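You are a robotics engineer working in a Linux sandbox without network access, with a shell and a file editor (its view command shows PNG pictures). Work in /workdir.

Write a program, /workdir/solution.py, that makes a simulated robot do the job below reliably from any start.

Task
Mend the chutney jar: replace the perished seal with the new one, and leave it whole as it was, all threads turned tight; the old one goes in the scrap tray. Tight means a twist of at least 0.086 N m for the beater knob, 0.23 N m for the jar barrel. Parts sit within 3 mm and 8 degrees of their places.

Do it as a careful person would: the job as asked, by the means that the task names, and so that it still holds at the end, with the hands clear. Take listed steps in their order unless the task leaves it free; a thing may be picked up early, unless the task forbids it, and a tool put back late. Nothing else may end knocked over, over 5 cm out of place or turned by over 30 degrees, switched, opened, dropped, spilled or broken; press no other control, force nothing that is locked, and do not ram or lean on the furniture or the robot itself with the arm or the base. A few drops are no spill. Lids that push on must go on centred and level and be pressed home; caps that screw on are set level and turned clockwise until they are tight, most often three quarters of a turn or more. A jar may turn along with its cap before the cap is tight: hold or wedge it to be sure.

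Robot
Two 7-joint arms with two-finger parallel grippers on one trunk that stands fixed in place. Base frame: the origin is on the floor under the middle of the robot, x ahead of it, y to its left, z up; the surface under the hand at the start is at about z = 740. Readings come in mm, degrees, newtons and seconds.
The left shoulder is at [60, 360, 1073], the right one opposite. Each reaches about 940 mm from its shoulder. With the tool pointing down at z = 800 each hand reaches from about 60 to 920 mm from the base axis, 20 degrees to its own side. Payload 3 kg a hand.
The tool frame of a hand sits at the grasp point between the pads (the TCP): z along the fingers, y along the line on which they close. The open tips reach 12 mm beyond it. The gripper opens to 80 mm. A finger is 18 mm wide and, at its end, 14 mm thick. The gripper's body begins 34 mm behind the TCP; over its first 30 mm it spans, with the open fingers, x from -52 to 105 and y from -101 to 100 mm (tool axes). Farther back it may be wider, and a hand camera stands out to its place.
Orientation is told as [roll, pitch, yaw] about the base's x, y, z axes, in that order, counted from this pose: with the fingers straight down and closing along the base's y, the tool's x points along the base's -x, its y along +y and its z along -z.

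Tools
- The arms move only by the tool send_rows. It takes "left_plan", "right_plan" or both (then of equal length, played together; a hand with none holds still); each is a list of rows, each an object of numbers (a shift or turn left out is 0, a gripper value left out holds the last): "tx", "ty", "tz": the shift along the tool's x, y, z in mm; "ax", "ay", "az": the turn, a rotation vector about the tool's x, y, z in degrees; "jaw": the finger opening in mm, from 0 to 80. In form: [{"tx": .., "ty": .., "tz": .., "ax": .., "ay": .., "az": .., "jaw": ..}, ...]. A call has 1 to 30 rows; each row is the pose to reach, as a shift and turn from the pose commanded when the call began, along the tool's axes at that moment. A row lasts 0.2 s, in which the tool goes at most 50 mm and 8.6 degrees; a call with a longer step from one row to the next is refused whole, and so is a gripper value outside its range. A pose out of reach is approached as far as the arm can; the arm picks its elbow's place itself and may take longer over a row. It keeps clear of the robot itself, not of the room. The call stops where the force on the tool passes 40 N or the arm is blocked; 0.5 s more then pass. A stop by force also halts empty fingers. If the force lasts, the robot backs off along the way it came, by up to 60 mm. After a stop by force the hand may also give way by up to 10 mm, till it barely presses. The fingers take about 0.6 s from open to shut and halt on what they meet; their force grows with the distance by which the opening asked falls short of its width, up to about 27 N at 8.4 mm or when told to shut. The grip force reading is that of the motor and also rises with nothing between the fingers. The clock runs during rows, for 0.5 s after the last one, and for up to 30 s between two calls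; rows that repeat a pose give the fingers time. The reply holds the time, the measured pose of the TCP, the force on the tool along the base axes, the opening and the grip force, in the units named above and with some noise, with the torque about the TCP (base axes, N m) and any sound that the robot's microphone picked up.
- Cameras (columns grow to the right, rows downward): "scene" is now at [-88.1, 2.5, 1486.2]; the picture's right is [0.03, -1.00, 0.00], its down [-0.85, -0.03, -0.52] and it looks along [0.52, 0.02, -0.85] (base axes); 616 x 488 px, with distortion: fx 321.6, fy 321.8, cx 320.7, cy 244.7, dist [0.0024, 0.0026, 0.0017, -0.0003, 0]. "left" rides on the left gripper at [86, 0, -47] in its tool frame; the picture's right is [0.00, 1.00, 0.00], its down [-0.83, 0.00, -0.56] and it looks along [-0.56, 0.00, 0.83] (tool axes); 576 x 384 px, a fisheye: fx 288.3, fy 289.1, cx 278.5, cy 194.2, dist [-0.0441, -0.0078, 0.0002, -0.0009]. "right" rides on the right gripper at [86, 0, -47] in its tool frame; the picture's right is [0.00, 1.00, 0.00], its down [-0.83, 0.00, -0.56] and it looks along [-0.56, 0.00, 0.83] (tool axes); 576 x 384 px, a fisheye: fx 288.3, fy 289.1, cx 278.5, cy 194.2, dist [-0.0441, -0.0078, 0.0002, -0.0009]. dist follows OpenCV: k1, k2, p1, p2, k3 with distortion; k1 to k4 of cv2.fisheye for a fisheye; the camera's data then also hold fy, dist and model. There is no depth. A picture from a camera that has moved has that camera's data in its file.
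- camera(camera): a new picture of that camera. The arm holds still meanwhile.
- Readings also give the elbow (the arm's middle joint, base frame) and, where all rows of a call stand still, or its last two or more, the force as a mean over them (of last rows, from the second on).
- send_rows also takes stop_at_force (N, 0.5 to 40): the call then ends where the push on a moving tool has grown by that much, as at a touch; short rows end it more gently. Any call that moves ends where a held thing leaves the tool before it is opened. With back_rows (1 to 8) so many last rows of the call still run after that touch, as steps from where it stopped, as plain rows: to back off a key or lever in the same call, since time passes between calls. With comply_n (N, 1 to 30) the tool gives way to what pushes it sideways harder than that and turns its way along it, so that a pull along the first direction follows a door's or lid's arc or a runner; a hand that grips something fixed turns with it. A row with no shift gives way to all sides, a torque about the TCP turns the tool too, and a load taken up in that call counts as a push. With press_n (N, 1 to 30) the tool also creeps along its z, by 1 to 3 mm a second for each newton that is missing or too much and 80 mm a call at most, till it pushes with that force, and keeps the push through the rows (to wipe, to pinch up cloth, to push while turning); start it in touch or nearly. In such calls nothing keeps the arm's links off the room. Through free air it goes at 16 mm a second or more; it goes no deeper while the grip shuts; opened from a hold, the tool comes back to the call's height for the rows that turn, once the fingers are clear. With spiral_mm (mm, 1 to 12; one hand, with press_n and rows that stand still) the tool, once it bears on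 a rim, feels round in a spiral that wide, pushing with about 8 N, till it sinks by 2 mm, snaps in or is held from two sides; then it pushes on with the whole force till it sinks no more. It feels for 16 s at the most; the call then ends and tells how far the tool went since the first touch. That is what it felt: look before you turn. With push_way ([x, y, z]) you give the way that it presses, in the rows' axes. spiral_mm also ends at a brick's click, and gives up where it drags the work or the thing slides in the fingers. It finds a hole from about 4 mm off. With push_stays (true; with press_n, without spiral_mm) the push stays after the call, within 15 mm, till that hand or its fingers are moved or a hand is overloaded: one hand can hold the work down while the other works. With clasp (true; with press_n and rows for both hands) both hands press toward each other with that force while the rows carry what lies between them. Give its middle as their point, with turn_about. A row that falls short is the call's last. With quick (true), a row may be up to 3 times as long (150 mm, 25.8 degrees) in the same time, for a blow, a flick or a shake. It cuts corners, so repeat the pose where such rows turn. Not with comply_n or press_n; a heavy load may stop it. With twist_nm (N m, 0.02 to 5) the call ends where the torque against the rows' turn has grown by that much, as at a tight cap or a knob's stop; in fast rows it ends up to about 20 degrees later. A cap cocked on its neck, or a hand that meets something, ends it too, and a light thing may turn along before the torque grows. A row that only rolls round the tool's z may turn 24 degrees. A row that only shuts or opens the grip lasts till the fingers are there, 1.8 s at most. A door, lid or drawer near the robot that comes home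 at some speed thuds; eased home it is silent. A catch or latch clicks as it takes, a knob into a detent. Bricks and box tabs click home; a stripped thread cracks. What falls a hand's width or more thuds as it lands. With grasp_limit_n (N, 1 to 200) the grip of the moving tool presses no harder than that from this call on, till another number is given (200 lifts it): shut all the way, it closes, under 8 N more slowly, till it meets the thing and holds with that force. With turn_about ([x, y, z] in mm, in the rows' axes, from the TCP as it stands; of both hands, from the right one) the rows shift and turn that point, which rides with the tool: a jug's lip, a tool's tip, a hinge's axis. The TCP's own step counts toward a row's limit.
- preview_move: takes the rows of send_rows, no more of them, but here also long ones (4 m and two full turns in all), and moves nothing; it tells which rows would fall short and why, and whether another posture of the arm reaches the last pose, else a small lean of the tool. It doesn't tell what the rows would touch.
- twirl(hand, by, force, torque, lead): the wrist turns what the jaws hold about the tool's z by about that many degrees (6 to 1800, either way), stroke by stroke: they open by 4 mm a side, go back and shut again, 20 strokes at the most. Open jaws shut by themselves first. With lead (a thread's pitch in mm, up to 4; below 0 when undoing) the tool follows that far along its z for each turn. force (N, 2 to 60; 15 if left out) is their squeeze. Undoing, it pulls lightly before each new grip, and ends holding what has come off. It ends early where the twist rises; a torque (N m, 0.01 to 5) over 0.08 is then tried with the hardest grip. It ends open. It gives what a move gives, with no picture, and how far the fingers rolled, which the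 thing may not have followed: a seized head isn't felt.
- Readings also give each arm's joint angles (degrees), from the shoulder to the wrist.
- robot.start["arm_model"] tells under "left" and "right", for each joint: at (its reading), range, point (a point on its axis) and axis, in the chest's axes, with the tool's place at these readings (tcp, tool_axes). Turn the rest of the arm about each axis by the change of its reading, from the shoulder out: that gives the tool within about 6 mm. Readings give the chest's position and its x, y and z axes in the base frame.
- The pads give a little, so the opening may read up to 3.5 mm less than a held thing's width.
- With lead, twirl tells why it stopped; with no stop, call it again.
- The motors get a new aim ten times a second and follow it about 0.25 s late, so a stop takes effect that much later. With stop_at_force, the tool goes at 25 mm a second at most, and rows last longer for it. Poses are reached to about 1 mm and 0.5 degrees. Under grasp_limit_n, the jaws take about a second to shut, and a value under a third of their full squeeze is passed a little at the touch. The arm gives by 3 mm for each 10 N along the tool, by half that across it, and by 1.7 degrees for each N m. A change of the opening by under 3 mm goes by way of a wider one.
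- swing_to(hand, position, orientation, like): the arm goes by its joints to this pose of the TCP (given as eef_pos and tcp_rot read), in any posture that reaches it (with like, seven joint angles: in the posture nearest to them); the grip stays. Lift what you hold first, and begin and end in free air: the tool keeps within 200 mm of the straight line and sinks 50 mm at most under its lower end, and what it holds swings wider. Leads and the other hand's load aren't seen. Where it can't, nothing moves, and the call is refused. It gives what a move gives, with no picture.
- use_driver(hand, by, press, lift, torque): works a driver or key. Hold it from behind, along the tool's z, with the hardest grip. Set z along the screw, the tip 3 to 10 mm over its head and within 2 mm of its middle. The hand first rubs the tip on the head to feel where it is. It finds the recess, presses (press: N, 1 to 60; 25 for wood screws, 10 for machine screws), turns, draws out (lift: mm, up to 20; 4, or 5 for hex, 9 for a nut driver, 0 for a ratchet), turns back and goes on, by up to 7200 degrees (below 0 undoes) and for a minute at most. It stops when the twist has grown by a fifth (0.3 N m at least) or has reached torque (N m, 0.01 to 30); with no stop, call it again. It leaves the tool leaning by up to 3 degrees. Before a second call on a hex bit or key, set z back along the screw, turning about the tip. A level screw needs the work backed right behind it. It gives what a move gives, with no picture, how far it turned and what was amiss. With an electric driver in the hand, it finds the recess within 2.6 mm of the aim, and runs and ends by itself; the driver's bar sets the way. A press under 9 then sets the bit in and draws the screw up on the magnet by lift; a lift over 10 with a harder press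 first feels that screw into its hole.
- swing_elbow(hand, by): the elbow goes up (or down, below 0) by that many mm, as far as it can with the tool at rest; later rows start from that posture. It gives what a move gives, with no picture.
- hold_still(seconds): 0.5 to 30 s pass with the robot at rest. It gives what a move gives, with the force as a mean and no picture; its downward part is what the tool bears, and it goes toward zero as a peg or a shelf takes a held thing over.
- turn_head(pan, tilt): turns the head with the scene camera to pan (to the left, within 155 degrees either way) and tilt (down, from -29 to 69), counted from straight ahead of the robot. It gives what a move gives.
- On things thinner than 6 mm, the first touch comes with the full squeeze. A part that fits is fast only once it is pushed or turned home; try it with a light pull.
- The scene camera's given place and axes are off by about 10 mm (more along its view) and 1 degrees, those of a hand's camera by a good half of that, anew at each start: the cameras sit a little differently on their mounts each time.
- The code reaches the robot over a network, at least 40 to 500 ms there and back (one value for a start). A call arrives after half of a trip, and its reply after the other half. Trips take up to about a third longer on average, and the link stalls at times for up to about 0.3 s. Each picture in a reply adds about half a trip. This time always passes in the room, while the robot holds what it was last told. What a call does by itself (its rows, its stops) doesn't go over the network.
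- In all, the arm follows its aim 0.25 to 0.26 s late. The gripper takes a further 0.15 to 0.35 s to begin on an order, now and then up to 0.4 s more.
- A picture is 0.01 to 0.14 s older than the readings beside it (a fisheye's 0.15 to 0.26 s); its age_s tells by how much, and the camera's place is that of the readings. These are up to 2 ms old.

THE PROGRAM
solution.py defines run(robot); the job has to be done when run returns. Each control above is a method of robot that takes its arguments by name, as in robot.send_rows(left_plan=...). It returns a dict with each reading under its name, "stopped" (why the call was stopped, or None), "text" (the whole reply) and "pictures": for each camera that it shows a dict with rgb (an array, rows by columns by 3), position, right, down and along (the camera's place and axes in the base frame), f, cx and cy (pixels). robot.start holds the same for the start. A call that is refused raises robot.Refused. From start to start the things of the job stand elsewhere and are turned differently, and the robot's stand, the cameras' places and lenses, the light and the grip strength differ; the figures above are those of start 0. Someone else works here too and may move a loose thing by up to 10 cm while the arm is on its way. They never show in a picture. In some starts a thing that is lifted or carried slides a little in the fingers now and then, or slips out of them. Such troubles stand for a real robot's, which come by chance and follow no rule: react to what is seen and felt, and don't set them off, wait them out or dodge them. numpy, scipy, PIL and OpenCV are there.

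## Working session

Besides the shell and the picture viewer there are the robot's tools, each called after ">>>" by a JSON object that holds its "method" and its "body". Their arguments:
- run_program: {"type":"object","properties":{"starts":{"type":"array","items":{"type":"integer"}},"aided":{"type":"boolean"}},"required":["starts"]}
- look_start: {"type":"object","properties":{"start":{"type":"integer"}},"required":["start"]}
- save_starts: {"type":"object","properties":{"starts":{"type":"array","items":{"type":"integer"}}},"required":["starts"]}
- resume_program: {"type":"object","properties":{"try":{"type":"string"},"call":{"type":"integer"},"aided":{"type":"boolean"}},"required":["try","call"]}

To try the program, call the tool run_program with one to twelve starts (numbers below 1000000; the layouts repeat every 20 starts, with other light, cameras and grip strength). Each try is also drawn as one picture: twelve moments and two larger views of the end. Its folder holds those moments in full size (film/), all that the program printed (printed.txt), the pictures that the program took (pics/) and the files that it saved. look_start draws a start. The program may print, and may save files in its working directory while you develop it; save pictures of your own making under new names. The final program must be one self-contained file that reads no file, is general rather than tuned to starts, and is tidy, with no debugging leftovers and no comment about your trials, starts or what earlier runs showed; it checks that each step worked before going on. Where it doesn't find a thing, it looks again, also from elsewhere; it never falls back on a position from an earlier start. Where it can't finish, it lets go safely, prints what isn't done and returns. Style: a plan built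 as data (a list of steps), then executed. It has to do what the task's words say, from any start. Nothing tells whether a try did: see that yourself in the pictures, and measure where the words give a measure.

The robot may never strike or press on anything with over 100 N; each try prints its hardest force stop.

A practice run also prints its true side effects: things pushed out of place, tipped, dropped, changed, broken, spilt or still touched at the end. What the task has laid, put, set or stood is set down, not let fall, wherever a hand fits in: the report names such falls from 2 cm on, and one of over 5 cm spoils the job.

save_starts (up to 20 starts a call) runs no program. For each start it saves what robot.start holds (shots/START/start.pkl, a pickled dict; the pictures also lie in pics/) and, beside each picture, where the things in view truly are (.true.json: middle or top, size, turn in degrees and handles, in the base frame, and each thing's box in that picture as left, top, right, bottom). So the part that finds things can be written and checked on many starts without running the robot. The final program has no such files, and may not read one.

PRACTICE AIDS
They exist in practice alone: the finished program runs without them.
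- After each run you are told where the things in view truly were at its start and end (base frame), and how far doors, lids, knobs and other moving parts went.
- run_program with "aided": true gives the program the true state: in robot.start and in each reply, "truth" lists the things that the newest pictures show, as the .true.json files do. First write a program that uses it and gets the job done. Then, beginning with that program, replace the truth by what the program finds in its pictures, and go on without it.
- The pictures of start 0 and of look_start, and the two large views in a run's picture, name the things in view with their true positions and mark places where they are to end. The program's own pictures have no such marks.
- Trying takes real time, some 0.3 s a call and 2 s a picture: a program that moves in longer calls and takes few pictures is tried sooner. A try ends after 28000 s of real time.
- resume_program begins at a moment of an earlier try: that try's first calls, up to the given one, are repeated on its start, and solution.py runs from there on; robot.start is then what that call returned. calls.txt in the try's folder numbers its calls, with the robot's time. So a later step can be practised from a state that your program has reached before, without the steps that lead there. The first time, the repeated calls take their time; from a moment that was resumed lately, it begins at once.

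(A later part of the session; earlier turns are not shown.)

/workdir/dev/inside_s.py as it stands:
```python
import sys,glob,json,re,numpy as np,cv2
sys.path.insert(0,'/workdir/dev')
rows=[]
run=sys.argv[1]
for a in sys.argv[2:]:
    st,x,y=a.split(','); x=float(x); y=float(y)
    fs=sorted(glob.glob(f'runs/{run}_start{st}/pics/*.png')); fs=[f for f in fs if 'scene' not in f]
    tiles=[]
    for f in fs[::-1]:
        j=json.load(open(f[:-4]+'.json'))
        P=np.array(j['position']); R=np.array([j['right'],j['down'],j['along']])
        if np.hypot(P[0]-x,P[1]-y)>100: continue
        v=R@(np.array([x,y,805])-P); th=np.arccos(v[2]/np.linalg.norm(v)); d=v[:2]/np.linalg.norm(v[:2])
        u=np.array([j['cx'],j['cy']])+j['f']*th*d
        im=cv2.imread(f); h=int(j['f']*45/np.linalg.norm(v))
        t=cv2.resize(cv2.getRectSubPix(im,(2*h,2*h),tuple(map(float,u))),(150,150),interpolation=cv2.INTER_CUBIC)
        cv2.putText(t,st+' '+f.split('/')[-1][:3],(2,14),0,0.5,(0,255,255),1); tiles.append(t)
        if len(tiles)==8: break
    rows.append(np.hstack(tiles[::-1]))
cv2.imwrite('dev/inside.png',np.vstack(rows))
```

```bash
cd /workdir; python3 dev/inside_s.py 058 281,600,135 282,762,-71 284,726,-48 287,700,121; cmp solution.py dev/sol_v11.py && cmp solution.py runs/058_start281/solution.py && echo "final == tested"; grep -nE "open\(['\"]|truth|import |TODO|start [0-9]" solution.py; awk 'length>120' solution.py | wc -l; cat runs/05[78]_*/printed.txt | grep -E "^  " | sort | uniq -c; grep -l slipped runs/05[78]_*/printed.txt | wc -l
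```

```text
final == tested
6:import re
7:from collections import namedtuple
8:from functools import lru_cache
9:from itertools import product
11:import cv2
12:import numpy as np
13:from scipy import ndimage
14:from scipy.optimize import least_squares, minimize
15:from scipy.spatial.transform import Rotation
0
      1   the beater slipped out of the right hand
      1   the fingers missed the barrel
      1   the new seal does not go into its place
      2   the nylon washer slipped out of the right hand
      2   the perished seal slipped out of the right hand
      3   the thrust washer slipped out of the right hand
      1   the thrust washer stops 2 mm off its place
      1   the thrust washer stops 3 mm off its place
5
```

View /workdir/dev/inside.png

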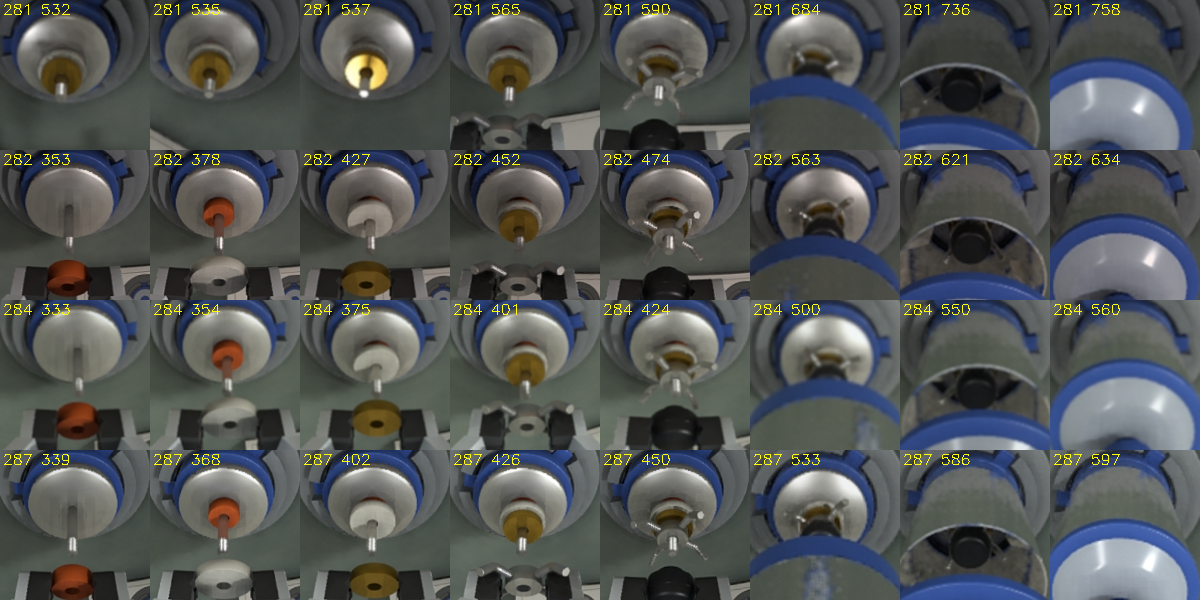

